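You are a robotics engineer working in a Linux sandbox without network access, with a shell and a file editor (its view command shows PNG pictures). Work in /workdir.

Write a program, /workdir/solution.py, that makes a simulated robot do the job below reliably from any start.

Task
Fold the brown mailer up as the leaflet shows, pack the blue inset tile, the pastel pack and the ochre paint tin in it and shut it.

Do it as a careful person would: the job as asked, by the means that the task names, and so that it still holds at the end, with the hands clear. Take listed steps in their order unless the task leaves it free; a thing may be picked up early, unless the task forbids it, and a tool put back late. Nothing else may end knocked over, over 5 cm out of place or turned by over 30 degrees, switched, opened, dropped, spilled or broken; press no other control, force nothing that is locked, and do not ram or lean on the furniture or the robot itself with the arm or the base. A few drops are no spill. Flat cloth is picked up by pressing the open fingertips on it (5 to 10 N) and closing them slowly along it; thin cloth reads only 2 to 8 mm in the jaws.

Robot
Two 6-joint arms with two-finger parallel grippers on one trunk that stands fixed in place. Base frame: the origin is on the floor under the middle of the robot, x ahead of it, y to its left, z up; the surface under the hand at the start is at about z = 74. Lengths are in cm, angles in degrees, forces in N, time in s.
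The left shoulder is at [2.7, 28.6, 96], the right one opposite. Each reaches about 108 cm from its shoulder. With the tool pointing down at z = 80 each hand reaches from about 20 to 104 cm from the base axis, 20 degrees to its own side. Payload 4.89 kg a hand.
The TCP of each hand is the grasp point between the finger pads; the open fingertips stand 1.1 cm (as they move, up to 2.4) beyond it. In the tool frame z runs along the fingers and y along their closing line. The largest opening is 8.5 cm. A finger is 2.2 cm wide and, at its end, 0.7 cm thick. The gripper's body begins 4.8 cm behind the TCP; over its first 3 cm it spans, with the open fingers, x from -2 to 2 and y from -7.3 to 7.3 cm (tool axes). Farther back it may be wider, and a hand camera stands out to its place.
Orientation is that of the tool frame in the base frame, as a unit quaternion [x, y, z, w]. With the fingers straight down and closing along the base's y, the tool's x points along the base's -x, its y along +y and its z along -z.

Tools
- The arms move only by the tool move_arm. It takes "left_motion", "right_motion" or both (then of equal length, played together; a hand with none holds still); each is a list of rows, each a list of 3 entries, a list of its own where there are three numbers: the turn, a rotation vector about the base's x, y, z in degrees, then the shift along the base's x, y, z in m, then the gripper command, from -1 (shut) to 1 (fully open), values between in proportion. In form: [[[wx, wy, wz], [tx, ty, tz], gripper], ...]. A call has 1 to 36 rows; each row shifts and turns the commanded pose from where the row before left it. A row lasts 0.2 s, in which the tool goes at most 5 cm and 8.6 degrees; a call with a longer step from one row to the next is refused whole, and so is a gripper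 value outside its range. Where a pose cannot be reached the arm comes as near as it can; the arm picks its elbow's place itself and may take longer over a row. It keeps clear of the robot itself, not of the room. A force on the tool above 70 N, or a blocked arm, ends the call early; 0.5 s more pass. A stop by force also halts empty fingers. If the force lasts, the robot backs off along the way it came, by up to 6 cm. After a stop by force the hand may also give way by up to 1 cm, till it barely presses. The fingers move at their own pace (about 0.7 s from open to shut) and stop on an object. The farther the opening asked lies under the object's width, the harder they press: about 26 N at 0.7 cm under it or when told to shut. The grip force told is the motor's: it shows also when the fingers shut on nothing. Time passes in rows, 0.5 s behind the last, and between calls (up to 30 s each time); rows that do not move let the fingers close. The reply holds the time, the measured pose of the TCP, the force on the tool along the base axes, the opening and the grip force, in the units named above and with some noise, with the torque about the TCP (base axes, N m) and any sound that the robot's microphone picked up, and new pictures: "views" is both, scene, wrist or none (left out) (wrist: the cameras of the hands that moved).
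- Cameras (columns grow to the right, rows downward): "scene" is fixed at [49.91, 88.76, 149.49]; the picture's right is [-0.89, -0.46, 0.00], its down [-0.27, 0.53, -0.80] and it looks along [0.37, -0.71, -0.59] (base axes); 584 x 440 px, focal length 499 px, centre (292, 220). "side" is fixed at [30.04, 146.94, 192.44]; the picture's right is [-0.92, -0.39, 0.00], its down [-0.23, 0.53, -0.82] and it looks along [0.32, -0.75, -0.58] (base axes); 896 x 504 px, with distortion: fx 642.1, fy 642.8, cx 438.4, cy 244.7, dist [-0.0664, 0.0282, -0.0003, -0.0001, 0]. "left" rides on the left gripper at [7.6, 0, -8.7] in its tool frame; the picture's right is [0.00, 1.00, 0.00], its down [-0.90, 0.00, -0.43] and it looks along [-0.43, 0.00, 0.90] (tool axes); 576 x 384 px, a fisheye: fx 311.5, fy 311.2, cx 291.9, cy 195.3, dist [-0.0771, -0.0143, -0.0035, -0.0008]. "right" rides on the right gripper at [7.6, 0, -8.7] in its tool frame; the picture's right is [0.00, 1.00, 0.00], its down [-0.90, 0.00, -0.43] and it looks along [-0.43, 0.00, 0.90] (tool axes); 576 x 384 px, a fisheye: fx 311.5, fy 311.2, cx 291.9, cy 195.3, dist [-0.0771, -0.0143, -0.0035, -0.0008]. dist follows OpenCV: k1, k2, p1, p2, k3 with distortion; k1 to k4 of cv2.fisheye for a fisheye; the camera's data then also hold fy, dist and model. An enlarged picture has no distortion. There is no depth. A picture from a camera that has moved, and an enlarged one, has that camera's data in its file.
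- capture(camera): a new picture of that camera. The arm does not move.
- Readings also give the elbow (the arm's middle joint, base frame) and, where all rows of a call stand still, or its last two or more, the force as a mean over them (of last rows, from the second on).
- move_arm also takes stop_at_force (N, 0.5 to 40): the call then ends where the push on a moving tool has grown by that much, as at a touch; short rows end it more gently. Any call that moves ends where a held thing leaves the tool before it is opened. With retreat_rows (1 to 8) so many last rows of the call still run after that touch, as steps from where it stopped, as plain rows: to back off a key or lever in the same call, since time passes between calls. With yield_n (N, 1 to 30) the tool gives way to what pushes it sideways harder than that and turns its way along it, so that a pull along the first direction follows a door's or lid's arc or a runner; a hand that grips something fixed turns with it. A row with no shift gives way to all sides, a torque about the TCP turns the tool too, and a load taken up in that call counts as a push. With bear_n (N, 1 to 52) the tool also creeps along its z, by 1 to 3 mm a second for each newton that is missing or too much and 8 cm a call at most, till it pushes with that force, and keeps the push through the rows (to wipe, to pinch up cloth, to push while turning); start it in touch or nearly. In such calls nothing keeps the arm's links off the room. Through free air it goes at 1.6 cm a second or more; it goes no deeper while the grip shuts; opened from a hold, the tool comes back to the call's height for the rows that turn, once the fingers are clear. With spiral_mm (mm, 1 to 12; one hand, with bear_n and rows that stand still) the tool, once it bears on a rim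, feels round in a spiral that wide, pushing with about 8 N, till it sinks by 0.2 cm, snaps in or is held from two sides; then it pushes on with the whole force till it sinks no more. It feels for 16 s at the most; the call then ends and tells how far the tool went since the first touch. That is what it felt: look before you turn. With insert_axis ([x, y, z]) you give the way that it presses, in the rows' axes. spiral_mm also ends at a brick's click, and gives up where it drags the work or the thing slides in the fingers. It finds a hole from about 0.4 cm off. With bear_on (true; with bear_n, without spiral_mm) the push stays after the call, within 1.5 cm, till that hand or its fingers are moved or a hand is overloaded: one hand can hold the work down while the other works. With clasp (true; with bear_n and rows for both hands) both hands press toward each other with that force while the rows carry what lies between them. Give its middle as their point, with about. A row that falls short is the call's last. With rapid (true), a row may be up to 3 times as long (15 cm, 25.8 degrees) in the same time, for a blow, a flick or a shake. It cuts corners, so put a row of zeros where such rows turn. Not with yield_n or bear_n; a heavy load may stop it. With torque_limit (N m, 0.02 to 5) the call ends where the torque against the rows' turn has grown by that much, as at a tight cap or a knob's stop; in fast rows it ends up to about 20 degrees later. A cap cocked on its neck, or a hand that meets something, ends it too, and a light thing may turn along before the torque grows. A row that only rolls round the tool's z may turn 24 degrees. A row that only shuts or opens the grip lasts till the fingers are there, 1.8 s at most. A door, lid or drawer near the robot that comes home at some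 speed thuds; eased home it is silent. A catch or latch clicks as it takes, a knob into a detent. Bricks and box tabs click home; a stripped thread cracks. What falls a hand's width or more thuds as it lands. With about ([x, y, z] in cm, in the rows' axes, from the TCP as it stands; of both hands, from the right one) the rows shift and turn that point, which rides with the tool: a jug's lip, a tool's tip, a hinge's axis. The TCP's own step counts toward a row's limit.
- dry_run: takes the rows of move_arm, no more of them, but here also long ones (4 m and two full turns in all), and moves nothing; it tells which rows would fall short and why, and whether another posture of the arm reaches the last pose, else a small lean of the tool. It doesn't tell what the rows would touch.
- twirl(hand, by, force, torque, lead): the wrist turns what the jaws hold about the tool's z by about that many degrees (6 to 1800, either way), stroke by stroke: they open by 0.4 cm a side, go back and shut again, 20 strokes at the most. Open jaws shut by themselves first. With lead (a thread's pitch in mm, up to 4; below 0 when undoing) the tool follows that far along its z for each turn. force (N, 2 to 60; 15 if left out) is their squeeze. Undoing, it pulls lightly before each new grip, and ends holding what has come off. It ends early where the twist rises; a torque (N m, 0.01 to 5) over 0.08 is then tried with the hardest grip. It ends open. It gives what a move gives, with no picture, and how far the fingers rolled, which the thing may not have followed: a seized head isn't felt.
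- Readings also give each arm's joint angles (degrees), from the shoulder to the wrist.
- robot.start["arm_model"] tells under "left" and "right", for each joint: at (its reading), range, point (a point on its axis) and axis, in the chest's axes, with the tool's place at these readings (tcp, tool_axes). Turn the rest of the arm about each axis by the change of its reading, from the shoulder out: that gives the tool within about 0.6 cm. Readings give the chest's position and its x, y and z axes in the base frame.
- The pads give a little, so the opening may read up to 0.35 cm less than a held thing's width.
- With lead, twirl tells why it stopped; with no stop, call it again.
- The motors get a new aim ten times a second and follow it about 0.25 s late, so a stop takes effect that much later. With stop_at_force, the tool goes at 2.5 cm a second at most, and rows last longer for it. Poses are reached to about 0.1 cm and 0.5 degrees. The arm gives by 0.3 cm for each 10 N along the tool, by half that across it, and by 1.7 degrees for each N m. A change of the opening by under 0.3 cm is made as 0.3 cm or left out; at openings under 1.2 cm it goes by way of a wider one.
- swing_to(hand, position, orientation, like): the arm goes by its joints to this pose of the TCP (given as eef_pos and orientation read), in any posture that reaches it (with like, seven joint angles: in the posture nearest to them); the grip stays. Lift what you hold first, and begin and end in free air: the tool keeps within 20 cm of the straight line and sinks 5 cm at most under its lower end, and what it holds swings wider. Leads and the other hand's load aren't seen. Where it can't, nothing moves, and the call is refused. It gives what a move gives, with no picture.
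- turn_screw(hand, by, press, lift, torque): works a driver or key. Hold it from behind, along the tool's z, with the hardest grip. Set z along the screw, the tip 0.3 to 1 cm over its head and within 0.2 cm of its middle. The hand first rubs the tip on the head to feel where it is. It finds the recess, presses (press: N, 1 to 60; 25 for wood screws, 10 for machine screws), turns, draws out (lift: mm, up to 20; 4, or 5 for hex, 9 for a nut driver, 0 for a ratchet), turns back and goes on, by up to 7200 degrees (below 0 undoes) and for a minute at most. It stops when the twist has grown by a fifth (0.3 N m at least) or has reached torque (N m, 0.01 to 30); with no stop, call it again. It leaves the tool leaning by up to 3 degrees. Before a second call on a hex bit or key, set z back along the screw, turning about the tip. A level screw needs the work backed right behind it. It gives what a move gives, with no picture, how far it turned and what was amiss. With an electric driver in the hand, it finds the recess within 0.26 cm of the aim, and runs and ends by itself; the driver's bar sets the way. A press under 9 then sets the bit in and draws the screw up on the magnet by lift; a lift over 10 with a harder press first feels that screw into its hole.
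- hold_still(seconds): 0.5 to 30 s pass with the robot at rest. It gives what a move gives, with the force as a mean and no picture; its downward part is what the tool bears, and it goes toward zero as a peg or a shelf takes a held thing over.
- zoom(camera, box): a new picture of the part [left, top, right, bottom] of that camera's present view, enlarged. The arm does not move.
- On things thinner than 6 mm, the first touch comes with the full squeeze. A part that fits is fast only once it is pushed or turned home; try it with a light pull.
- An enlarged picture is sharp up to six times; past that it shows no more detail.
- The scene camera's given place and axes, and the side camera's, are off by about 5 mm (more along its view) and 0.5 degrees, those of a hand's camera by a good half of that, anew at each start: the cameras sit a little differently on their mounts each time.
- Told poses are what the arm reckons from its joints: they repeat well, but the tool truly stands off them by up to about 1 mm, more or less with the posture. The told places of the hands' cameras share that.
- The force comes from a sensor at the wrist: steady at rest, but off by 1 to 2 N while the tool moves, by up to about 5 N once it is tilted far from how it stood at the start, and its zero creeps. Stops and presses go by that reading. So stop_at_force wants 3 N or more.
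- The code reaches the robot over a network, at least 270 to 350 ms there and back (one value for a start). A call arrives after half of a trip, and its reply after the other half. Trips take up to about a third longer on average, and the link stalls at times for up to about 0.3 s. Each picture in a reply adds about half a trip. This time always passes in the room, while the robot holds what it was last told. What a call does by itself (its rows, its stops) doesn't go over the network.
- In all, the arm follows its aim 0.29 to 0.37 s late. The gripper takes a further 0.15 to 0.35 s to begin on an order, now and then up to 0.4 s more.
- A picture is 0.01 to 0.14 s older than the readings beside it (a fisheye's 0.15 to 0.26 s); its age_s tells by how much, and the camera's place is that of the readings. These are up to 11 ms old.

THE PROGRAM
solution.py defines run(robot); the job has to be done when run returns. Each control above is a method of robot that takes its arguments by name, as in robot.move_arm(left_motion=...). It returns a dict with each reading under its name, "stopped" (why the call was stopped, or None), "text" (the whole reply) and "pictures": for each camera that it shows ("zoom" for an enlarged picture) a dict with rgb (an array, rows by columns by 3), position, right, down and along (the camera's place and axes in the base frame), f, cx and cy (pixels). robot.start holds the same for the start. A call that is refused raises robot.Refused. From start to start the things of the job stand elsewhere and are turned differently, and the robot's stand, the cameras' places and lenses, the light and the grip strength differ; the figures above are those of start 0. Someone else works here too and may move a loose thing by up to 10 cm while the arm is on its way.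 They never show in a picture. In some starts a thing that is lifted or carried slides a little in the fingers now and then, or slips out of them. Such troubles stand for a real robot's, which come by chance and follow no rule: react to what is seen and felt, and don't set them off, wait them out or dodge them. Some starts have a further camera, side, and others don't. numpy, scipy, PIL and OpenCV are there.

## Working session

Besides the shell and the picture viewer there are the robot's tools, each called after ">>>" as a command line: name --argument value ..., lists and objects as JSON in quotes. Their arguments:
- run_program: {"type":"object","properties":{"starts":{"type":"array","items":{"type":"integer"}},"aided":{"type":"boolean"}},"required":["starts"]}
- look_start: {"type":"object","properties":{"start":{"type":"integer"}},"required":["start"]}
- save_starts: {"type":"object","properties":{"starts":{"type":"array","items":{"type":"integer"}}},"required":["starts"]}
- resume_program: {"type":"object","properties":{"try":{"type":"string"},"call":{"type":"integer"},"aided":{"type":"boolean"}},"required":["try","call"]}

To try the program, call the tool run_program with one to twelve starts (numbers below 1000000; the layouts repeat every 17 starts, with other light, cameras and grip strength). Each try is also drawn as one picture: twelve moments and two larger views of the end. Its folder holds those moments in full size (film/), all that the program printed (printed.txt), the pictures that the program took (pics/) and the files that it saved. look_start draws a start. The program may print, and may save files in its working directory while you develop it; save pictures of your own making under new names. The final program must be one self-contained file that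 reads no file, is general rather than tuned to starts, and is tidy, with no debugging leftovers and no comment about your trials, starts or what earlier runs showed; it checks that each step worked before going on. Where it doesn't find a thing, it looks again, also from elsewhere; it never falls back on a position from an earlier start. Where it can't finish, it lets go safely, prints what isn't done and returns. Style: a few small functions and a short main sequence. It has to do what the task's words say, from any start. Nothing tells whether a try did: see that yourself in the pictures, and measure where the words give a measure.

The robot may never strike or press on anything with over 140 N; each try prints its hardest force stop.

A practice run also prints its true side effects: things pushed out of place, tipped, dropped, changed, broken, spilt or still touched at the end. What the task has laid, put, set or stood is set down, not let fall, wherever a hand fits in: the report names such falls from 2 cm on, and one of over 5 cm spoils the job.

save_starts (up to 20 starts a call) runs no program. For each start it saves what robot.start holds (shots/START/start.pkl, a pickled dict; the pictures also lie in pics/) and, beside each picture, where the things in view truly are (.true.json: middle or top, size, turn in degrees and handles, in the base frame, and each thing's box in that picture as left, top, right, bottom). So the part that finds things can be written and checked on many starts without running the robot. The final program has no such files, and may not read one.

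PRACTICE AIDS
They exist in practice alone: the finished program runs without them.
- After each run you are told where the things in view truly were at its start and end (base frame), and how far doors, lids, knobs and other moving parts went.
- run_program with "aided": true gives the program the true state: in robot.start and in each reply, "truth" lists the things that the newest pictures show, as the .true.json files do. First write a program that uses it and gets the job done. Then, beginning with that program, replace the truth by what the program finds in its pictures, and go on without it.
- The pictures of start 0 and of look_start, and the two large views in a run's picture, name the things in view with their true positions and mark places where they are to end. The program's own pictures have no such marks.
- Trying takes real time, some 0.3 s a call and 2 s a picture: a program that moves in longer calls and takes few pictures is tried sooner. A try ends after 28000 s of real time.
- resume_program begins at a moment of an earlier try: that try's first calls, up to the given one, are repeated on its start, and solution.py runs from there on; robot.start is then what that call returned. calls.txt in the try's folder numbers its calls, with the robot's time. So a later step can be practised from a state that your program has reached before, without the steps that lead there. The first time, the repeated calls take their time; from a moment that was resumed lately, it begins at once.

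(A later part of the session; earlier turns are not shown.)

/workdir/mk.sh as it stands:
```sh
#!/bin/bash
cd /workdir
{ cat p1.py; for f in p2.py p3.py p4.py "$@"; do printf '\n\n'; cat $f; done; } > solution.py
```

>>> run_program --starts '[30105,30109,30110]' --aided true

```text
start 30105: the program ran to its end; ended at 808 s after 326 calls; force stops 0; side effects: none; picture: runs/047_start30105/film.png
truly, at the start (base frame, cm): brown mailer middle [74.0, 4.0, 74.1], turned -71.0 degrees; blue inset tile middle [77.4, 29.0, 74.8], turned -66.0 degrees; brown mailer inside top [74.4, 4.1, 74.3], turned -71.0 degrees; pastel pack middle [70.3, -33.3, 74.8], turned 11.0 degrees; ochre paint tin middle [73.9, -24.4, 74.8], turned -124.0 degrees; brown mailer left inner wall middle [67.3, 23.3, 74.1], turned to 0.0 degrees (shut 90.0, open 0.0); brown mailer left wall top middle [68.5, 20.0, 74.1], turned to 0.0 degrees (shut 90.0, open 0.0); brown mailer left outer wall middle [69.6, 16.7, 74.1], turned to 0.0 degrees (shut 90.0, open 0.0); brown mailer left front ear middle [60.9, 13.0, 74.1], turned to -0.0 degrees (shut 90.0, open 0.0); brown mailer right front ear middle [69.4, -11.3, 74.1], turned to -0.0 degrees (shut 90.0, open 0.0); brown mailer left back ear middle [78.7, 19.2, 74.1], turned to 0.0 degrees (shut 90.0, open 0.0); brown mailer right inner wall middle [80.7, -15.3, 74.1], turned to 0.0 degrees (shut 90.0, open 0.0); brown mailer right wall top middle [79.6, -12.1, 74.1], turned to 0.0 degrees (shut 90.0, open 0.0); brown mailer front wall middle [65.0, 0.9, 74.1], turned to 0.0 degrees (shut 90.0, open 0.0); brown mailer right outer wall middle [78.5, -8.8, 74.1], turned to 0.0 degrees (shut 90.0, open 0.0); brown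 mailer back wall middle [83.1, 7.1, 74.1], turned to -0.0 degrees (shut 90.0, open 0.0)
truly, at the end (base frame, cm): brown mailer middle [67.8, -4.5, 74.1], turned -89.0 degrees; blue inset tile middle [65.1, -1.4, 75.1], turned -89.0 degrees; brown mailer inside top [68.2, -4.5, 74.3], turned -89.0 degrees; pastel pack middle [68.3, -7.8, 75.1], turned 1.0 degrees; ochre paint tin middle [70.8, -1.4, 75.1], turned -130.0 degrees; brown mailer right wall top middle [67.9, -14.5, 80.5], turned to 87.1 degrees (shut 90.0, open 0.0); brown mailer left wall top middle [67.7, 5.5, 80.4], turned to 90.9 degrees (shut 90.0, open 0.0); brown mailer right outer wall middle [67.9, -14.8, 77.3], turned to 89.6 degrees (shut 90.0, open 0.0); brown mailer left outer wall middle [67.7, 5.9, 77.3], turned to 89.6 degrees (shut 90.0, open 0.0); brown mailer right front ear middle [64.4, -14.5, 77.2], turned to 89.6 degrees (shut 90.0, open 0.0); brown mailer left front ear middle [64.1, 5.5, 77.2], turned to 89.6 degrees (shut 90.0, open 0.0); brown mailer right inner wall middle [67.9, -14.1, 77.4], turned to 92.3 degrees (shut 90.0, open 0.0); brown mailer right lid wing middle [67.9, -13.5, 78.0], turned to 93.3 degrees (shut 90.0, open 0.0); brown mailer left inner wall middle [67.7, 5.2, 77.3], turned to 88.4 degrees (shut 90.0, open 0.0); brown mailer left lid wing middle [67.7, 4.6, 78.0], turned to 92.5 degrees (shut 90.0, open 0.0); brown mailer right back ear middle [71.4, -14.4, 77.1], turned to 89.6 degrees (shut 90.0, open 0.0)
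truly, parts that move: brown mailer left inner wall turns from 90 (shut) to 0 (open) degrees: 0 at the start, 0 to 109 on the way, 88.4 at the end; brown mailer left wall top turns from 90 (shut) to 0 (open) degrees: 0 at the start, -0.2 to 99.4 on the way, 90.9 at the end; brown mailer left outer wall turns from 90 (shut) to 0 (open) degrees: 0 at the start, 0 to 90.4 on the way, 89.6 at the end; brown mailer left front ear turns from 90 (shut) to 0 (open) degrees: -0 at the start, -7.1 to 157.9 on the way, 89.6 at the end; brown mailer right front ear turns from 90 (shut) to 0 (open) degrees: -0 at the start, -7.1 to 157.7 on the way, 89.6 at the end; brown mailer left back ear turns from 90 (shut) to 0 (open) degrees: 0 at the start, -28.1 to 146.3 on the way, 89.6 at the end; brown mailer right inner wall turns from 90 (shut) to 0 (open) degrees: 0 at the start, 0 to 108.9 on the way, 92.3 at the end; brown mailer right wall top turns from 90 (shut) to 0 (open) degrees: 0 at the start, -0.2 to 99.2 on the way, 87.1 at the end

start 30109: the program ran to its end; ended at 763 s after 293 calls; force stops 0; side effects: none; picture: runs/047_start30109/film.png
truly, at the start (base frame, cm): brown mailer middle [72.3, -1.5, 74.1], turned -114.0 degrees; blue inset tile middle [65.0, 21.6, 74.8], turned -93.0 degrees; brown mailer inside top [72.6, -1.6, 74.3], turned -114.0 degrees; pastel pack middle [73.8, -38.6, 74.8], turned -32.0 degrees; ochre paint tin middle [83.9, -31.4, 74.8], turned -53.0 degrees; brown mailer right inner wall middle [64.0, -20.1, 74.1], turned to 0.0 degrees (shut 90.0, open 0.0); brown mailer right wall top middle [65.4, -17.0, 74.1], turned to 0.0 degrees (shut 90.0, open 0.0); brown mailer right outer wall middle [66.8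, -13.8, 74.1], turned to 0.0 degrees (shut 90.0, open 0.0); brown mailer right back ear middle [75.7, -17.1, 74.1], turned to 0.0 degrees (shut 90.0, open 0.0); brown mailer right front ear middle [58.5, -9.4, 74.1], turned to -0.0 degrees (shut 90.0, open 0.0); brown mailer left front ear middle [68.9, 14.1, 74.1], turned to -0.0 degrees (shut 90.0, open 0.0); brown mailer right lid wing middle [85.0, -19.8, 74.1], turned to 0.0 degrees (shut 90.0, open 0.0); brown mailer left wall top middle [79.2, 14.0, 74.1], turned to 0.0 degrees (shut 90.0, open 0.0); brown mailer left inner wall middle [80.6, 17.2, 74.1], turned to 0.0 degrees (shut 90.0, open 0.0); brown mailer left outer wall middle [77.8, 10.9, 74.1], turned to 0.0 degrees (shut 90.0, open 0.0); brown mailer front wall middle [63.6, 2.4, 74.1], turned to 0.0 degrees (shut 90.0, open 0.0)
truly, at the end (base frame, cm): brown mailer middle [67.5, -4.5, 74.1], turned -92.0 degrees; blue inset tile middle [64.9, -1.5, 75.1], turned -92.0 degrees; brown mailer inside top [67.9, -4.5, 74.3], turned -92.0 degrees; pastel pack middle [67.8, -8.0, 75.1], turned -2.0 degrees; ochre paint tin middle [70.9, -1.4, 75.1], turned -58.0 degrees; brown mailer right wall top middle [67.2, -14.5, 80.4], turned to 91.0 degrees (shut 90.0, open 0.0); brown mailer left wall top middle [67.8, 5.5, 80.4], turned to 90.7 degrees (shut 90.0, open 0.0); brown mailer right outer wall middle [67.2, -14.8, 77.3], turned to 89.6 degrees (shut 90.0, open 0.0); brown mailer left outer wall middle [67.8, 5.9, 77.3], turned to 89.6 degrees (shut 90.0, open 0.0); brown mailer right front ear middle [63.6, -14.4, 77.2], turned to 89.6 degrees (shut 90.0, open 0.0); brown mailer left front ear middle [64.3, 5.6, 77.2], turned to 89.6 degrees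 (shut 90.0, open 0.0); brown mailer right inner wall middle [67.2, -14.1, 77.3], turned to 88.3 degrees (shut 90.0, open 0.0); brown mailer right lid wing middle [67.2, -13.6, 78.1], turned to 92.8 degrees (shut 90.0, open 0.0); brown mailer left inner wall middle [67.8, 5.2, 77.3], turned to 88.6 degrees (shut 90.0, open 0.0); brown mailer left lid wing middle [67.8, 4.6, 78.1], turned to 93.9 degrees (shut 90.0, open 0.0); brown mailer right back ear middle [70.7, -14.6, 77.1], turned to 89.6 degrees (shut 90.0, open 0.0)
truly, parts that move: brown mailer right inner wall turns from 90 (shut) to 0 (open) degrees: 0 at the start, 0 to 109.7 on the way, 88.3 at the end; brown mailer right wall top turns from 90 (shut) to 0 (open) degrees: 0 at the start, -0.1 to 99.5 on the way, 91 at the end; brown mailer right outer wall turns from 90 (shut) to 0 (open) degrees: 0 at the start, 0 to 90.4 on the way, 89.6 at the end; brown mailer right back ear turns from 90 (shut) to 0 (open) degrees: 0 at the start, -49 to 148.1 on the way, 89.6 at the end; brown mailer right front ear turns from 90 (shut) to 0 (open) degrees: -0 at the start, -4.6 to 156.6 on the way, 89.6 at the end; brown mailer left front ear turns from 90 (shut) to 0 (open) degrees: -0 at the start, -4.6 to 165.1 on the way, 89.6 at the end; brown mailer right lid wing turns from 90 (shut) to 0 (open) degrees: 0 at the start, -29.6 to 156.2 on the way, 92.8 at the end; brown mailer left wall top turns from 90 (shut) to 0 (open) degrees: 0 at the start, -0.2 to 99.3 on the way, 90.7 at the end

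start 30110: the program ran to its end; ended at 782 s after 299 calls; force stops 0; side effects: none; picture: runs/047_start30110/film.png
truly, at the start (base frame, cm): brown mailer middle [73.8, -5.6, 74.1], turned -78.0 degrees; blue inset tile middle [75.7, 36.7, 74.8], turned -108.0 degrees; brown mailer inside top [74.2, -5.5, 74.3], turned -78.0 degrees; pastel pack middle [67.6, -34.1, 74.8], turned -1.0 degrees; ochre paint tin middle [88.7, -35.0, 74.8], turned -98.0 degrees; brown mailer left inner wall middle [69.4, 14.3, 74.1], turned to 0.0 degrees (shut 90.0, open 0.0); brown mailer left wall top middle [70.1, 11.0, 74.1], turned to 0.0 degrees (shut 90.0, open 0.0); brown mailer right front ear middle [67.4, -20.2, 74.1], turned to -0.0 degrees (shut 90.0, open 0.0); brown mailer left outer wall middle [70.9, 7.6, 74.1], turned to 0.0 degrees (shut 90.0, open 0.0); brown mailer left front ear middle [61.8, 4.9, 74.1], turned to -0.0 degrees (shut 90.0, open 0.0); brown mailer left back ear middle [80.2, 9.0, 74.1], turned to 0.0 degrees (shut 90.0, open 0.0); brown mailer right inner wall middle [78.2, -25.6, 74.1], turned to 0.0 degrees (shut 90.0, open 0.0); brown mailer right wall top middle [77.5, -22.2, 74.1], turned to 0.0 degrees (shut 90.0, open 0.0); brown mailer right outer wall middle [76.7, -18.8, 74.1], turned to 0.0 degrees (shut 90.0, open 0.0); brown mailer front wall middle [64.5, -7.7, 74.1], turned to 0.0 degrees (shut 90.0, open 0.0); brown mailer left lid wing middle [89.9, 9.8, 74.1], turned to 0.0 degrees (shut 90.0, open 0.0)
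truly, at the end (base frame, cm): brown mailer middle [67.7, -4.5, 74.1], turned -88.0 degrees; blue inset tile middle [65.1, -1.6, 75.1], turned -88.0 degrees; brown mailer inside top [68.1, -4.5, 74.3], turned -88.0 degrees; pastel pack middle [68.1, -7.8, 75.1], turned 2.0 degrees; ochre paint tin middle [70.4, -1.2, 75.1], turned -106.0 degrees; brown mailer right wall top middle [68.0, -14.5, 80.4], turned to 92.0 degrees (shut 90.0, open 0.0); brown mailer left wall top middle [67.4, 5.5, 80.5], turned to 86.5 degrees (shut 90.0, open 0.0); brown mailer right outer wall middle [68.0, -14.8, 77.3], turned to 89.6 degrees (shut 90.0, open 0.0); brown mailer left outer wall middle [67.4, 5.9, 77.3], turned to 89.6 degrees (shut 90.0, open 0.0); brown mailer right front ear middle [64.5, -14.6, 77.2], turned to 89.6 degrees (shut 90.0, open 0.0); brown mailer left front ear middle [63.8, 5.4, 77.2], turned to 89.6 degrees (shut 90.0, open 0.0); brown mailer right inner wall middle [68.0, -14.1, 77.3], turned to 87.3 degrees (shut 90.0, open 0.0); brown mailer left inner wall middle [67.4, 5.1, 77.4], turned to 92.8 degrees (shut 90.0, open 0.0); brown mailer right lid wing middle [68.0, -13.5, 78.0], turned to 94.7 degrees (shut 90.0, open 0.0); brown mailer left lid wing middle [67.4, 4.5, 78.0], turned to 93.9 degrees (shut 90.0, open 0.0); brown mailer right back ear middle [71.5, -14.4, 77.1], turned to 89.6 degrees (shut 90.0, open 0.0)
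truly, parts that move: brown mailer left inner wall turns from 90 (shut) to 0 (open) degrees: 0 at the start, 0 to 109.1 on the way, 92.8 at the end; brown mailer left wall top turns from 90 (shut) to 0 (open) degrees: 0 at the start, -0.1 to 99.5 on the way, 86.5 at the end; brown mailer right front ear turns from 90 (shut) to 0 (open) degrees: -0 at the start, -5.1 to 159.2 on the way, 89.6 at the end; brown mailer left outer wall turns from 90 (shut) to 0 (open) degrees: 0 at the start, 0 to 90.4 on the way, 89.6 at the end; brown mailer left front ear turns from 90 (shut) to 0 (open) degrees: -0 at the start, -5.1 to 157 on the way, 89.6 at the end; brown mailer left back ear turns from 90 (shut) to 0 (open) degrees: 0 at the start, -28.7 to 150.9 on the way, 89.6 at the end; brown mailer right inner wall turns from 90 (shut) to 0 (open) degrees: 0 at the start, 0 to 110.2 on the way, 87.3 at the end; brown mailer right wall top turns from 90 (shut) to 0 (open) degrees: 0 at the start, -0.2 to 99.4 on the way, 92 at the end
```

```bash
cd /workdir && python3 sm.py 047; for d in runs/047_*; do echo $d; cat $d/loc.txt; done
```

```text
start30105 park park park dddd f1.8 f8.3 B=92 f8.3 f1.0 eBR=86 f1.4 eFR=92 f1.1 eBL=84 f1.5 eFL=92 B=90 wL=-12 B=87 B=90 wR=-12 tinin[3.2 2.9 1.1] tilein[-2.6 3 1.1] packin[0.4 -3.4 1.1] wL=56 wL^156 w^-0.00 wL=93 wR=56 wR^157 w^-0.03 wR=93 err[0 0.1 0.2] TF^114 TF=68 LID=42 LID=90 TF=89 t808.1
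start30109 park ddd f1.8 f8.3 B=91 f7.3 f1.5 eBR=87 f1.1 eFR=92 f1.8 eBL=85 f1.6 eFL=97 B=90 wL=-12 B=88 wR=-12 tinin[3.2 3.2 1.1] tilein[-2.7 2.8 1.1] packin[0.4 -3.5 1.1] B=90 wL=56 wL^158 w^-0.08 wL=94 wR=56 wR^156 w^0.01 wR=93 err[-0 0.1 -0.3] TF^114 TF=67 LID=42 LID=90 TF=90 t762.4
start30110 park park dd f1.5 f7.8 B=92 f6.8 f1.4 eBR=86 f1.2 eFR=94 f1.0 eBL=87 f2.1 eFL=92 B=88 wL=-12 wR=-12 tinin[2.8 3.2 1.1] tilein[-2.5 3.1 1.1] packin[0.3 -3.3 1.1] wL=56 wL^158 w^-0.14 wL=94 wR=56 wR^159 w^-0.23 wR=95 err[-0.2 -0 0.3] TF^115 TF=68 LID=42 LID=90 TF=90 t781.5
runs/047_start30105
11 tin z92 true [73.9 -24.4] err[0.05 -0.02]
13 tin z85 true [73.9 -24.4] err[0.12 -0.01]
23 pack z95 true [70.3 -33.3] err[-0.04 -0] 0.4
25 pack z87 true [70.3 -33.3] err[0.03 -0.06] 0.5
35 tile z96 true [77.4 29] err[0.15 0.14] -0.1
37 tile z88 true [77.4 29] err[0.02 0.08] 0.3
209 tin z92 true [83.9 -34.9] err[0.07 -0.01]
211 tin z85 true [83.9 -34.9] err[0.05 -0]
223 tin z107 true [70.8 -1.3] err[0.11 0.1]
226 tile z96 true [79.2 35.6] err[0.12 0.16] 0.3
228 tile z88 true [79.2 35.6] err[0.03 0.11] 0.4
240 tile z107 true [65 -1.3] err[0.14 0.04] -0.1
243 pack z95 true [69.6 -41.3] err[-0 0.01] -0.3
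245 pack z87 true [69.6 -41.3] err[0.03 -0] -0.4
257 pack z106 true [68.2 -7.7] err[0.13 -0.05] -0.2
runs/047_start30109
11 tile z96 true [65 21.6] err[0.17 0.01] -0.1
13 tile z88 true [65 21.6] err[-0.02 0.07] -0.2
176 tin z92 true [83.9 -31.4] err[0 0.07]
178 tin z84 true [83.9 -31.4] err[0.08 0.08]
190 tin z106 true [70.8 -1.3] err[0.24 0.07]
193 tile z96 true [72.8 38.8] err[0.03 -0.04] -0.4
195 tile z88 true [72.8 38.8] err[0.01 -0.01] -0.0
207 tile z106 true [64.9 -1.5] err[0.2 -0.01] 0.0
210 pack z95 true [73.8 -38.6] err[-0.06 0.08] 0.4
212 pack z87 true [73.8 -38.6] err[0.02 0.03] 0.5
224 pack z106 true [67.8 -7.9] err[0.16 -0.03] 0.2
runs/047_start30110
11 tin z92 true [88.7 -35] err[0.13 -0.03]
13 tin z85 true [88.7 -35] err[0.13 0.01]
23 pack z95 true [67.6 -34.1] err[-0.02 -0.03] -0.3
25 pack z87 true [67.6 -34.1] err[0.05 -0.03] -0.2
182 tin z92 true [85.5 -41.1] err[0.18 -0.04]
184 tin z85 true [85.5 -41.1] err[0.17 -0.04]
196 tin z107 true [70.5 -1] err[0.27 0.08]
199 tile z96 true [75.7 36.7] err[0.13 -0.01] 0.2
201 tile z88 true [75.7 36.7] err[0.02 0.05] 0.5
213 tile z106 true [65.2 -1.3] err[0.22 -0.07] -0.3
216 pack z95 true [67.9 -44.3] err[0.06 -0.08] -0.4
218 pack z87 true [67.9 -44.3] err[0.18 -0.04] -0.2
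230 pack z107 true [68.2 -7.6] err[0.21 -0.12] -0.4
```

```bash
cd /workdir && ./mk.sh && python3 -m py_compile solution.py && cp solution.py old/good_048.py && grep -c "dev layer" solution.py
```

```text
0
```

>>> run_program --starts '[30111,30112,30113,30114,30115,30116,30117,41200,41201,41202,41203,41204]'

```text
start 30111: the program ran to its end; ended at 799 s after 310 calls; force stops 0; side effects: none; picture: runs/048_start30111/film.png
truly, at the start (base frame, cm): brown mailer middle [72.4, -5.1, 74.1], turned -118.0 degrees; blue inset tile middle [69.0, 34.3, 74.8], turned -54.0 degrees; brown mailer inside top [72.8, -5.3, 74.3], turned -118.0 degrees; pastel pack middle [74.9, -29.6, 74.8], turned 2.0 degrees; ochre paint tin middle [78.8, -36.8, 74.8], turned -93.0 degrees; brown mailer left front ear middle [70.2, 10.7, 74.1], turned to -0.0 degrees (shut 90.0, open 0.0); brown mailer front wall middle [64.0, -0.6, 74.1], turned to 0.0 degrees (shut 90.0, open 0.0); brown mailer right inner wall middle [62.8, -23.1, 74.1], turned to 0.0 degrees (shut 90.0, open 0.0); brown mailer right wall top middle [64.4, -20.1, 74.1], turned to 0.0 degrees (shut 90.0, open 0.0); brown mailer right back ear middle [74.6, -20.9, 74.1], turned to 0.0 degrees (shut 90.0, open 0.0); brown mailer right outer wall middle [66.0, -17.0, 74.1], turned to 0.0 degrees (shut 90.0, open 0.0); brown mailer left outer wall middle [78.8, 6.8, 74.1], turned to 0.0 degrees (shut 90.0, open 0.0); brown mailer left wall top middle [80.5, 9.9, 74.1], turned to 0.0 degrees (shut 90.0, open 0.0); brown mailer right lid wing middle [83.8, -24.3, 74.1], turned to 0.0 degrees (shut 90.0, open 0.0); brown mailer left inner wall middle [82.1, 12.9, 74.1], turned to 0.0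 degrees (shut 90.0, open 0.0); brown mailer right front ear middle [58.0, -12.0, 74.1], turned to -0.0 degrees (shut 90.0, open 0.0)
truly, at the end (base frame, cm): brown mailer middle [67.6, -4.6, 74.1], turned -91.0 degrees; blue inset tile middle [65.1, -1.7, 75.1], turned -1.0 degrees; brown mailer inside top [68.0, -4.6, 74.3], turned -91.0 degrees; pastel pack middle [68.0, -8.0, 75.1], turned -1.0 degrees; ochre paint tin middle [70.9, -1.6, 75.1], turned -103.0 degrees; brown mailer right wall top middle [67.5, -14.6, 80.5], turned to 89.1 degrees (shut 90.0, open 0.0); brown mailer left wall top middle [67.7, 5.4, 80.5], turned to 89.2 degrees (shut 90.0, open 0.0); brown mailer right outer wall middle [67.5, -15.0, 77.3], turned to 89.6 degrees (shut 90.0, open 0.0); brown mailer right front ear middle [64.0, -14.6, 77.2], turned to 89.6 degrees (shut 90.0, open 0.0); brown mailer left outer wall middle [67.7, 5.7, 77.3], turned to 89.6 degrees (shut 90.0, open 0.0); brown mailer right inner wall middle [67.5, -14.3, 77.4], turned to 90.3 degrees (shut 90.0, open 0.0); brown mailer left front ear middle [64.2, 5.4, 77.2], turned to 89.6 degrees (shut 90.0, open 0.0); brown mailer right lid wing middle [67.5, -13.7, 78.0], turned to 94.1 degrees (shut 90.0, open 0.0); brown mailer left inner wall middle [67.7, 5.0, 77.4], turned to 90.1 degrees (shut 90.0, open 0.0); brown mailer left lid wing middle [67.7, 4.4, 78.0], turned to 93.2 degrees (shut 90.0, open 0.0); brown mailer right back ear middle [71.0, -14.7, 77.2], turned to 89.6 degrees (shut 90.0, open 0.0)
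truly, parts that move: brown mailer left front ear turns from 90 (shut) to 0 (open) degrees: -0 at the start, -8.9 to 166.2 on the way, 89.6 at the end; brown mailer front wall turns from 90 (shut) to 0 (open) degrees: 0 at the start, 0 to 139.1 on the way, 89.4 at the end; brown mailer right inner wall turns from 90 (shut) to 0 (open) degrees: 0 at the start, 0 to 109.5 on the way, 90.3 at the end; brown mailer right wall top turns from 90 (shut) to 0 (open) degrees: 0 at the start, -0.2 to 99.4 on the way, 89.1 at the end; brown mailer right back ear turns from 90 (shut) to 0 (open) degrees: 0 at the start, -48.3 to 149.6 on the way, 89.6 at the end; brown mailer right outer wall turns from 90 (shut) to 0 (open) degrees: 0 at the start, 0 to 90.4 on the way, 89.6 at the end; brown mailer left outer wall turns from 90 (shut) to 0 (open) degrees: 0 at the start, 0 to 90.4 on the way, 89.6 at the end; brown mailer left wall top turns from 90 (shut) to 0 (open) degrees: 0 at the start, -0.2 to 99 on the way, 89.2 at the end

start 30112: the program ran to its end; ended at 790 s after 309 calls; force stops 0; side effects: none; picture: runs/048_start30112/film.png
truly, at the start (base frame, cm): brown mailer middle [74.0, -2.3, 74.1], turned -93.0 degrees; blue inset tile middle [86.7, 24.6, 74.8], turned -54.0 degrees; brown mailer inside top [74.4, -2.3, 74.3], turned -93.0 degrees; pastel pack middle [68.5, -33.8, 74.8], turned -32.0 degrees; ochre paint tin middle [86.0, -23.9, 74.8], turned -82.0 degrees; brown mailer left inner wall middle [75.1, 18.1, 74.1], turned to 0.0 degrees (shut 90.0, open 0.0); brown mailer left front ear middle [65.3, 11.1, 74.1], turned to -0.0 degrees (shut 90.0, open 0.0); brown mailer left wall top middle [74.9, 14.7, 74.1],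 turned to 0.0 degrees (shut 90.0, open 0.0); brown mailer right front ear middle [63.9, -14.6, 74.1], turned to -0.0 degrees (shut 90.0, open 0.0); brown mailer left outer wall middle [74.7, 11.2, 74.1], turned to 0.0 degrees (shut 90.0, open 0.0); brown mailer right inner wall middle [72.9, -22.7, 74.1], turned to 0.0 degrees (shut 90.0, open 0.0); brown mailer right wall top middle [73.1, -19.3, 74.1], turned to 0.0 degrees (shut 90.0, open 0.0); brown mailer right outer wall middle [73.3, -15.8, 74.1], turned to 0.0 degrees (shut 90.0, open 0.0); brown mailer left back ear middle [84.1, 10.0, 74.1], turned to 0.0 degrees (shut 90.0, open 0.0); brown mailer front wall middle [64.5, -1.8, 74.1], turned to 0.0 degrees (shut 90.0, open 0.0); brown mailer right back ear middle [82.7, -15.6, 74.1], turned to 0.0 degrees (shut 90.0, open 0.0)
truly, at the end (base frame, cm): brown mailer middle [67.5, -4.5, 74.1], turned -89.0 degrees; blue inset tile middle [64.7, -1.6, 75.1], turned 1.0 degrees; brown mailer inside top [67.9, -4.5, 74.3], turned -89.0 degrees; pastel pack middle [67.7, -7.9, 75.1], turned 1.0 degrees; ochre paint tin middle [69.9, -1.4, 75.1], turned -93.0 degrees; brown mailer right wall top middle [67.6, -14.5, 80.4], turned to 91.2 degrees (shut 90.0, open 0.0); brown mailer left wall top middle [67.3, 5.6, 80.5], turned to 88.1 degrees (shut 90.0, open 0.0); brown mailer right outer wall middle [67.6, -14.8, 77.3], turned to 89.6 degrees (shut 90.0, open 0.0); brown mailer right front ear middle [64.1, -14.5, 77.2], turned to 89.6 degrees (shut 90.0, open 0.0); brown mailer left outer wall middle [67.3, 5.9, 77.3], turned to 89.6 degrees (shut 90.0, open 0.0); brown mailer left front ear middle [63.7, 5.5, 77.2], turned to 89.6 degrees (shut 90.0,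 open 0.0); brown mailer right inner wall middle [67.6, -14.1, 77.3], turned to 88.1 degrees (shut 90.0, open 0.0); brown mailer right lid wing middle [67.6, -13.5, 78.0], turned to 93.5 degrees (shut 90.0, open 0.0); brown mailer left inner wall middle [67.3, 5.2, 77.4], turned to 91.2 degrees (shut 90.0, open 0.0); brown mailer left lid wing middle [67.3, 4.6, 78.0], turned to 93.5 degrees (shut 90.0, open 0.0); brown mailer right back ear middle [71.1, -14.4, 77.1], turned to 89.6 degrees (shut 90.0, open 0.0)
truly, parts that move: brown mailer left inner wall turns from 90 (shut) to 0 (open) degrees: 0 at the start, 0 to 107.7 on the way, 91.2 at the end; brown mailer left front ear turns from 90 (shut) to 0 (open) degrees: -0 at the start, -7.5 to 158 on the way, 89.6 at the end; brown mailer left wall top turns from 90 (shut) to 0 (open) degrees: 0 at the start, -0.2 to 99.5 on the way, 88.1 at the end; brown mailer right front ear turns from 90 (shut) to 0 (open) degrees: -0 at the start, -7.5 to 159 on the way, 89.6 at the end; brown mailer left outer wall turns from 90 (shut) to 0 (open) degrees: 0 at the start, 0 to 90.4 on the way, 89.6 at the end; brown mailer right inner wall turns from 90 (shut) to 0 (open) degrees: 0 at the start, 0 to 109.1 on the way, 88.1 at the end; brown mailer right wall top turns from 90 (shut) to 0 (open) degrees: 0 at the start, -0.2 to 99.2 on the way, 91.2 at the end; brown mailer right outer wall turns from 90 (shut) to 0 (open) degrees: 0 at the start, 0 to 90.4 on the way, 89.6 at the end

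start 30113: the program ran to its end; ended at 758 s after 306 calls; force stops 0; side effects: none; picture: runs/048_start30113/film.png
truly, at the start (base frame, cm): brown mailer middle [73.9, -6.4, 74.1], turned -73.0 degrees; blue inset tile middle [79.6, 33.5, 74.8], turned -57.0 degrees; brown mailer inside top [74.2, -6.3, 74.3], turned -73.0 degrees; pastel pack middle [73.5, -34.8, 74.8], turned -33.0 degrees; ochre paint tin middle [95.6, -20.9, 74.8], turned -108.0 degrees; brown mailer left front ear middle [61.2, 3.2, 74.1], turned to -0.0 degrees (shut 90.0, open 0.0); brown mailer left inner wall middle [68.1, 13.1, 74.1], turned to 0.0 degrees (shut 90.0, open 0.0); brown mailer left wall top middle [69.0, 9.8, 74.1], turned to 0.0 degrees (shut 90.0, open 0.0); brown mailer left outer wall middle [70.0, 6.5, 74.1], turned to 0.0 degrees (shut 90.0, open 0.0); brown mailer right front ear middle [68.5, -21.4, 74.1], turned to -0.0 degrees (shut 90.0, open 0.0); brown mailer front wall middle [64.7, -9.2, 74.1], turned to 0.0 degrees (shut 90.0, open 0.0); brown mailer left back ear middle [79.2, 8.6, 74.1], turned to 0.0 degrees (shut 90.0, open 0.0); brown mailer right wall top middle [78.7, -22.7, 74.1], turned to 0.0 degrees (shut 90.0, open 0.0); brown mailer right outer wall middle [77.7, -19.4, 74.1], turned to 0.0 degrees (shut 90.0, open 0.0); brown mailer right inner wall middle [79.7, -26.0, 74.1], turned to 0.0 degrees (shut 90.0, open 0.0); brown mailer back wall middle [83.0, -3.7, 74.1], turned to -0.0 degrees (shut 90.0, open 0.0)
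truly, at the end (base frame, cm): brown mailer middle [67.8, -4.3, 74.1], turned -88.0 degrees; blue inset tile middle [65.0, -1.2, 75.1], turned -88.0 degrees; brown mailer inside top [68.2, -4.3, 74.3], turned -88.0 degrees; pastel pack middle [68.4, -7.5, 75.1], turned 2.0 degrees; brown mailer right wall top middle [68.1, -14.3, 80.4], turned to 92.4 degrees (shut 90.0, open 0.0); brown mailer left wall top middle [67.5, 5.7, 80.5], turned to 87.3 degrees (shut 90.0, open 0.0); brown mailer right outer wall middle [68.1, -14.6, 77.3], turned to 89.6 degrees (shut 90.0, open 0.0); brown mailer left outer wall middle [67.5, 6.1, 77.3], turned to 89.6 degrees (shut 90.0, open 0.0); brown mailer left front ear middle [63.9, 5.6, 77.2], turned to 89.6 degrees (shut 90.0, open 0.0); brown mailer right inner wall middle [68.0, -13.9, 77.3], turned to 86.9 degrees (shut 90.0, open 0.0); brown mailer right lid wing middle [68.1, -13.4, 78.0], turned to 91.9 degrees (shut 90.0, open 0.0); brown mailer left inner wall middle [67.5, 5.3, 77.4], turned to 92.1 degrees (shut 90.0, open 0.0); brown mailer left lid wing middle [67.5, 4.8, 78.0], turned to 92.7 degrees (shut 90.0, open 0.0); brown mailer right back ear middle [71.6, -14.2, 77.2], turned to 89.6 degrees (shut 90.0, open 0.0); brown mailer left back ear middle [71.0, 5.8, 77.2], turned to 89.6 degrees (shut 90.0, open 0.0); brown mailer lid middle [67.9, -4.3, 80.3], turned to 90.6 degrees (shut 90.0, open 0.0)
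truly, parts that move: brown mailer left front ear turns from 90 (shut) to 0 (open) degrees: -0 at the start, -4.8 to 159.5 on the way, 89.6 at the end; brown mailer left inner wall turns from 90 (shut) to 0 (open) degrees: 0 at the start, 0 to 109.6 on the way, 92.1 at the end; brown mailer left wall top turns from 90 (shut) to 0 (open) degrees: 0 at the start, -0.1 to 99.4 on the way, 87.3 at the end; brown mailer left outer wall turns from 90 (shut) to 0 (open) degrees: 0 at the start, 0 to 90.4 on the way, 89.6 at the end; brown mailer right front ear turns from 90 (shut) to 0 (open) degrees: -0 at the start, -4.8 to 159.7 on the way, 89.6 at the end; brown mailer front wall turns from 90 (shut) to 0 (open) degrees: 0 at the start, 0 to 137.1 on the way, 89.4 at the end; brown mailer left back ear turns from 90 (shut) to 0 (open) degrees: 0 at the start, -27.7 to 146 on the way, 89.6 at the end; brown mailer right wall top turns from 90 (shut) to 0 (open) degrees: 0 at the start, -0.2 to 99.3 on the way, 92.4 at the end

start 30114: the program ran to its end; ended at 803 s after 311 calls; force stops 0; side effects: none; picture: runs/048_start30114/film.png
truly, at the start (base frame, cm): brown mailer middle [73.2, -5.9, 74.1], turned -109.0 degrees; blue inset tile middle [75.3, 31.8, 74.8], turned -60.0 degrees; brown mailer inside top [73.5, -6.0, 74.3], turned -109.0 degrees; pastel pack middle [74.8, -36.9, 74.8], turned -2.0 degrees; ochre paint tin middle [94.2, -31.0, 74.8], turned -105.0 degrees; brown mailer right front ear middle [60.0, -14.9, 74.1], turned to -0.0 degrees (shut 90.0, open 0.0); brown mailer right inner wall middle [66.4, -25.2, 74.1], turned to 0.0 degrees (shut 90.0, open 0.0); brown mailer right wall top middle [67.6, -21.9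, 74.1], turned to 0.0 degrees (shut 90.0, open 0.0); brown mailer right outer wall middle [68.7, -18.6, 74.1], turned to 0.0 degrees (shut 90.0, open 0.0); brown mailer front wall middle [64.2, -2.8, 74.1], turned to 0.0 degrees (shut 90.0, open 0.0); brown mailer right back ear middle [77.8, -21.1, 74.1], turned to 0.0 degrees (shut 90.0, open 0.0); brown mailer left front ear middle [68.5, 9.3, 74.1], turned to -0.0 degrees (shut 90.0, open 0.0); brown mailer left inner wall middle [79.9, 13.4, 74.1], turned to 0.0 degrees (shut 90.0, open 0.0); brown mailer left wall top middle [78.8, 10.1, 74.1], turned to 0.0 degrees (shut 90.0, open 0.0); brown mailer left outer wall middle [77.6, 6.8, 74.1], turned to 0.0 degrees (shut 90.0, open 0.0); brown mailer back wall middle [82.2, -9.1, 74.1], turned to -0.0 degrees (shut 90.0, open 0.0)
truly, at the end (base frame, cm): brown mailer middle [68.4, -4.3, 74.1], turned -92.0 degrees; blue inset tile middle [65.9, -1.2, 75.1], turned -91.0 degrees; brown mailer inside top [68.8, -4.3, 74.3], turned -92.0 degrees; pastel pack middle [68.8, -7.5, 75.1], turned -2.0 degrees; ochre paint tin middle [71.1, -1.3, 75.1], turned -116.0 degrees; brown mailer right wall top middle [68.1, -14.3, 80.5], turned to 88.5 degrees (shut 90.0, open 0.0); brown mailer left wall top middle [68.7, 5.7, 80.4], turned to 90.7 degrees (shut 90.0, open 0.0); brown mailer right outer wall middle [68.1, -14.6, 77.3], turned to 89.6 degrees (shut 90.0, open 0.0); brown mailer right front ear middle [64.5, -14.2, 77.2], turned to 89.6 degrees (shut 90.0, open 0.0); brown mailer left outer wall middle [68.7, 6.1, 77.3], turned to 89.6 degrees (shut 90.0, open 0.0); brown mailer left front ear middle [65.1, 5.8, 77.2], turned to 89.7 degrees (shut 90.0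, open 0.0); brown mailer right inner wall middle [68.1, -13.9, 77.4], turned to 90.9 degrees (shut 90.0, open 0.0); brown mailer right lid wing middle [68.1, -13.3, 78.0], turned to 93.0 degrees (shut 90.0, open 0.0); brown mailer left inner wall middle [68.7, 5.4, 77.3], turned to 88.7 degrees (shut 90.0, open 0.0); brown mailer left lid wing middle [68.6, 4.8, 78.0], turned to 93.6 degrees (shut 90.0, open 0.0); brown mailer right back ear middle [71.6, -14.4, 77.1], turned to 89.6 degrees (shut 90.0, open 0.0)
truly, parts that move: brown mailer right front ear turns from 90 (shut) to 0 (open) degrees: -0 at the start, -6.7 to 157.1 on the way, 89.6 at the end; brown mailer right inner wall turns from 90 (shut) to 0 (open) degrees: 0 at the start, 0 to 109.4 on the way, 90.9 at the end; brown mailer right wall top turns from 90 (shut) to 0 (open) degrees: 0 at the start, -0.2 to 99.5 on the way, 88.5 at the end; brown mailer right outer wall turns from 90 (shut) to 0 (open) degrees: 0 at the start, 0 to 90.4 on the way, 89.6 at the end; brown mailer front wall turns from 90 (shut) to 0 (open) degrees: 0 at the start, 0 to 138.1 on the way, 89.4 at the end; brown mailer right back ear turns from 90 (shut) to 0 (open) degrees: 0 at the start, -47.8 to 148.8 on the way, 89.6 at the end; brown mailer left front ear turns from 90 (shut) to 0 (open) degrees: -0 at the start, -6.7 to 164.4 on the way, 89.7 at the end; brown mailer left inner wall turns from 90 (shut) to 0 (open) degrees: 0 at the start, 0 to 107.9 on the way, 88.7 at the end

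start 30115: the program ran to its end; ended at 834 s after 328 calls; force stops 0; side effects: none; picture: runs/048_start30115/film.png
truly, at the start (base frame, cm): brown mailer middle [76.0, -4.8, 74.1], turned -123.0 degrees; blue inset tile middle [83.1, 29.7, 74.8], turned -57.0 degrees; brown mailer inside top [76.3, -5.0, 74.3], turned -123.0 degrees; pastel pack middle [75.2, -38.2, 74.8], turned 5.0 degrees; ochre paint tin middle [84.0, -33.4, 74.8], turned -88.0 degrees; brown mailer right inner wall middle [64.9, -21.9, 74.1], turned to 0.0 degrees (shut 90.0, open 0.0); brown mailer front wall middle [68.0, 0.4, 74.1], turned to 0.0 degrees (shut 90.0, open 0.0); brown mailer left front ear middle [75.1, 11.1, 74.1], turned to -0.0 degrees (shut 90.0, open 0.0); brown mailer right wall top middle [66.7, -19.0, 74.1], turned to 0.0 degrees (shut 90.0, open 0.0); brown mailer right outer wall middle [68.6, -16.1, 74.1], turned to 0.0 degrees (shut 90.0, open 0.0); brown mailer right front ear middle [61.1, -10.4, 74.1], turned to -0.0 degrees (shut 90.0, open 0.0); brown mailer right back ear middle [76.9, -20.7, 74.1], turned to 0.0 degrees (shut 90.0, open 0.0); brown mailer left outer wall middle [83.3, 6.6, 74.1], turned to 0.0 degrees (shut 90.0, open 0.0); brown mailer left wall top middle [85.2, 9.5, 74.1], turned to 0.0 degrees (shut 90.0, open 0.0)
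truly, at the end (base frame, cm): brown mailer middle [67.7, -4.5, 74.1], turned -91.0 degrees; blue inset tile middle [65.1, -1.4, 75.1], turned -91.0 degrees; brown mailer inside top [68.1, -4.5, 74.3], turned -91.0 degrees; pastel pack middle [67.9, -7.9, 75.1], turned -1.0 degrees; ochre paint tin middle [70.9, -1.5, 75.1], turned -98.0 degrees; brown mailer right wall top middle [67.5, -14.5, 80.4], turned to 92.3 degrees (shut 90.0, open 0.0); brown mailer left wall top middle [67.8, 5.5, 80.5], turned to 87.6 degrees (shut 90.0, open 0.0); brown mailer right outer wall middle [67.5, -14.8, 77.3], turned to 89.6 degrees (shut 90.0, open 0.0); brown mailer left outer wall middle [67.8, 5.9, 77.3], turned to 89.6 degrees (shut 90.0, open 0.0); brown mailer right front ear middle [64.0, -14.4, 77.2], turned to 89.6 degrees (shut 90.0, open 0.0); brown mailer left front ear middle [64.2, 5.6, 77.2], turned to 89.6 degrees (shut 90.0, open 0.0); brown mailer right inner wall middle [67.5, -14.1, 77.3], turned to 87.1 degrees (shut 90.0, open 0.0); brown mailer right lid wing middle [67.6, -13.5, 78.0], turned to 93.2 degrees (shut 90.0, open 0.0); brown mailer left inner wall middle [67.8, 5.2, 77.4], turned to 91.8 degrees (shut 90.0, open 0.0); brown mailer left lid wing middle [67.8, 4.6, 78.0], turned to 93.5 degrees (shut 90.0, open 0.0); brown mailer right back ear middle [71.0, -14.5, 77.2], turned to 89.6 degrees (shut 90.0, open 0.0)
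truly, parts that move: brown mailer right inner wall turns from 90 (shut) to 0 (open) degrees: 0 at the start, 0 to 109.9 on the way, 87.1 at the end; brown mailer front wall turns from 90 (shut) to 0 (open) degrees: 0 at the start, 0 to 139.5 on the way, 89.4 at the end; brown mailer left front ear turns from 90 (shut) to 0 (open) degrees: -0 at the start, -9.6 to 164.6 on the way, 89.6 at the end; brown mailer right wall top turns from 90 (shut) to 0 (open) degrees: 0 at the start, -0.2 to 99.5 on the way, 92.3 at the end; brown mailer right outer wall turns from 90 (shut) to 0 (open) degrees: 0 at the start, 0 to 90.4 on the way, 89.6 at the end; brown mailer right front ear turns from 90 (shut) to 0 (open) degrees: -0 at the start, -9.6 to 156.9 on the way, 89.6 at the end; brown mailer right back ear turns from 90 (shut) to 0 (open) degrees: 0 at the start, -50.6 to 150.6 on the way, 89.6 at the end; brown mailer left outer wall turns from 90 (shut) to 0 (open) degrees: 0 at the start, 0 to 90.4 on the way, 89.6 at the end

start 30116: the program ran to its end; ended at 769 s after 295 calls; force stops 0; side effects: none; picture: runs/048_start30116/film.png
truly, at the start (base frame, cm): brown mailer middle [70.1, -1.7, 74.1], turned -106.0 degrees; blue inset tile middle [64.7, 31.7, 74.8], turned -99.0 degrees; brown mailer inside top [70.5, -1.8, 74.3], turned -106.0 degrees; pastel pack middle [69.8, -35.2, 74.8], turned -17.0 degrees; ochre paint tin middle [79.4, -31.6, 74.8], turned -100.0 degrees; brown mailer right inner wall middle [64.4, -21.3, 74.1], turned to 0.0 degrees (shut 90.0, open 0.0); brown mailer right wall top middle [65.4, -18.0, 74.1], turned to 0.0 degrees (shut 90.0, open 0.0); brown mailer left front ear middle [64.6, 13.3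, 74.1], turned to -0.0 degrees (shut 90.0, open 0.0); brown mailer right outer wall middle [66.3, -14.7, 74.1], turned to 0.0 degrees (shut 90.0, open 0.0); brown mailer right front ear middle [57.5, -11.4, 74.1], turned to -0.0 degrees (shut 90.0, open 0.0); brown mailer right back ear middle [75.6, -16.7, 74.1], turned to 0.0 degrees (shut 90.0, open 0.0); brown mailer left inner wall middle [75.7, 17.9, 74.1], turned to 0.0 degrees (shut 90.0, open 0.0); brown mailer left wall top middle [74.8, 14.6, 74.1], turned to 0.0 degrees (shut 90.0, open 0.0); brown mailer left outer wall middle [73.8, 11.3, 74.1], turned to 0.0 degrees (shut 90.0, open 0.0); brown mailer front wall middle [60.9, 0.9, 74.1], turned to 0.0 degrees (shut 90.0, open 0.0); brown mailer right lid wing middle [85.2, -18.1, 74.1], turned to 0.0 degrees (shut 90.0, open 0.0)
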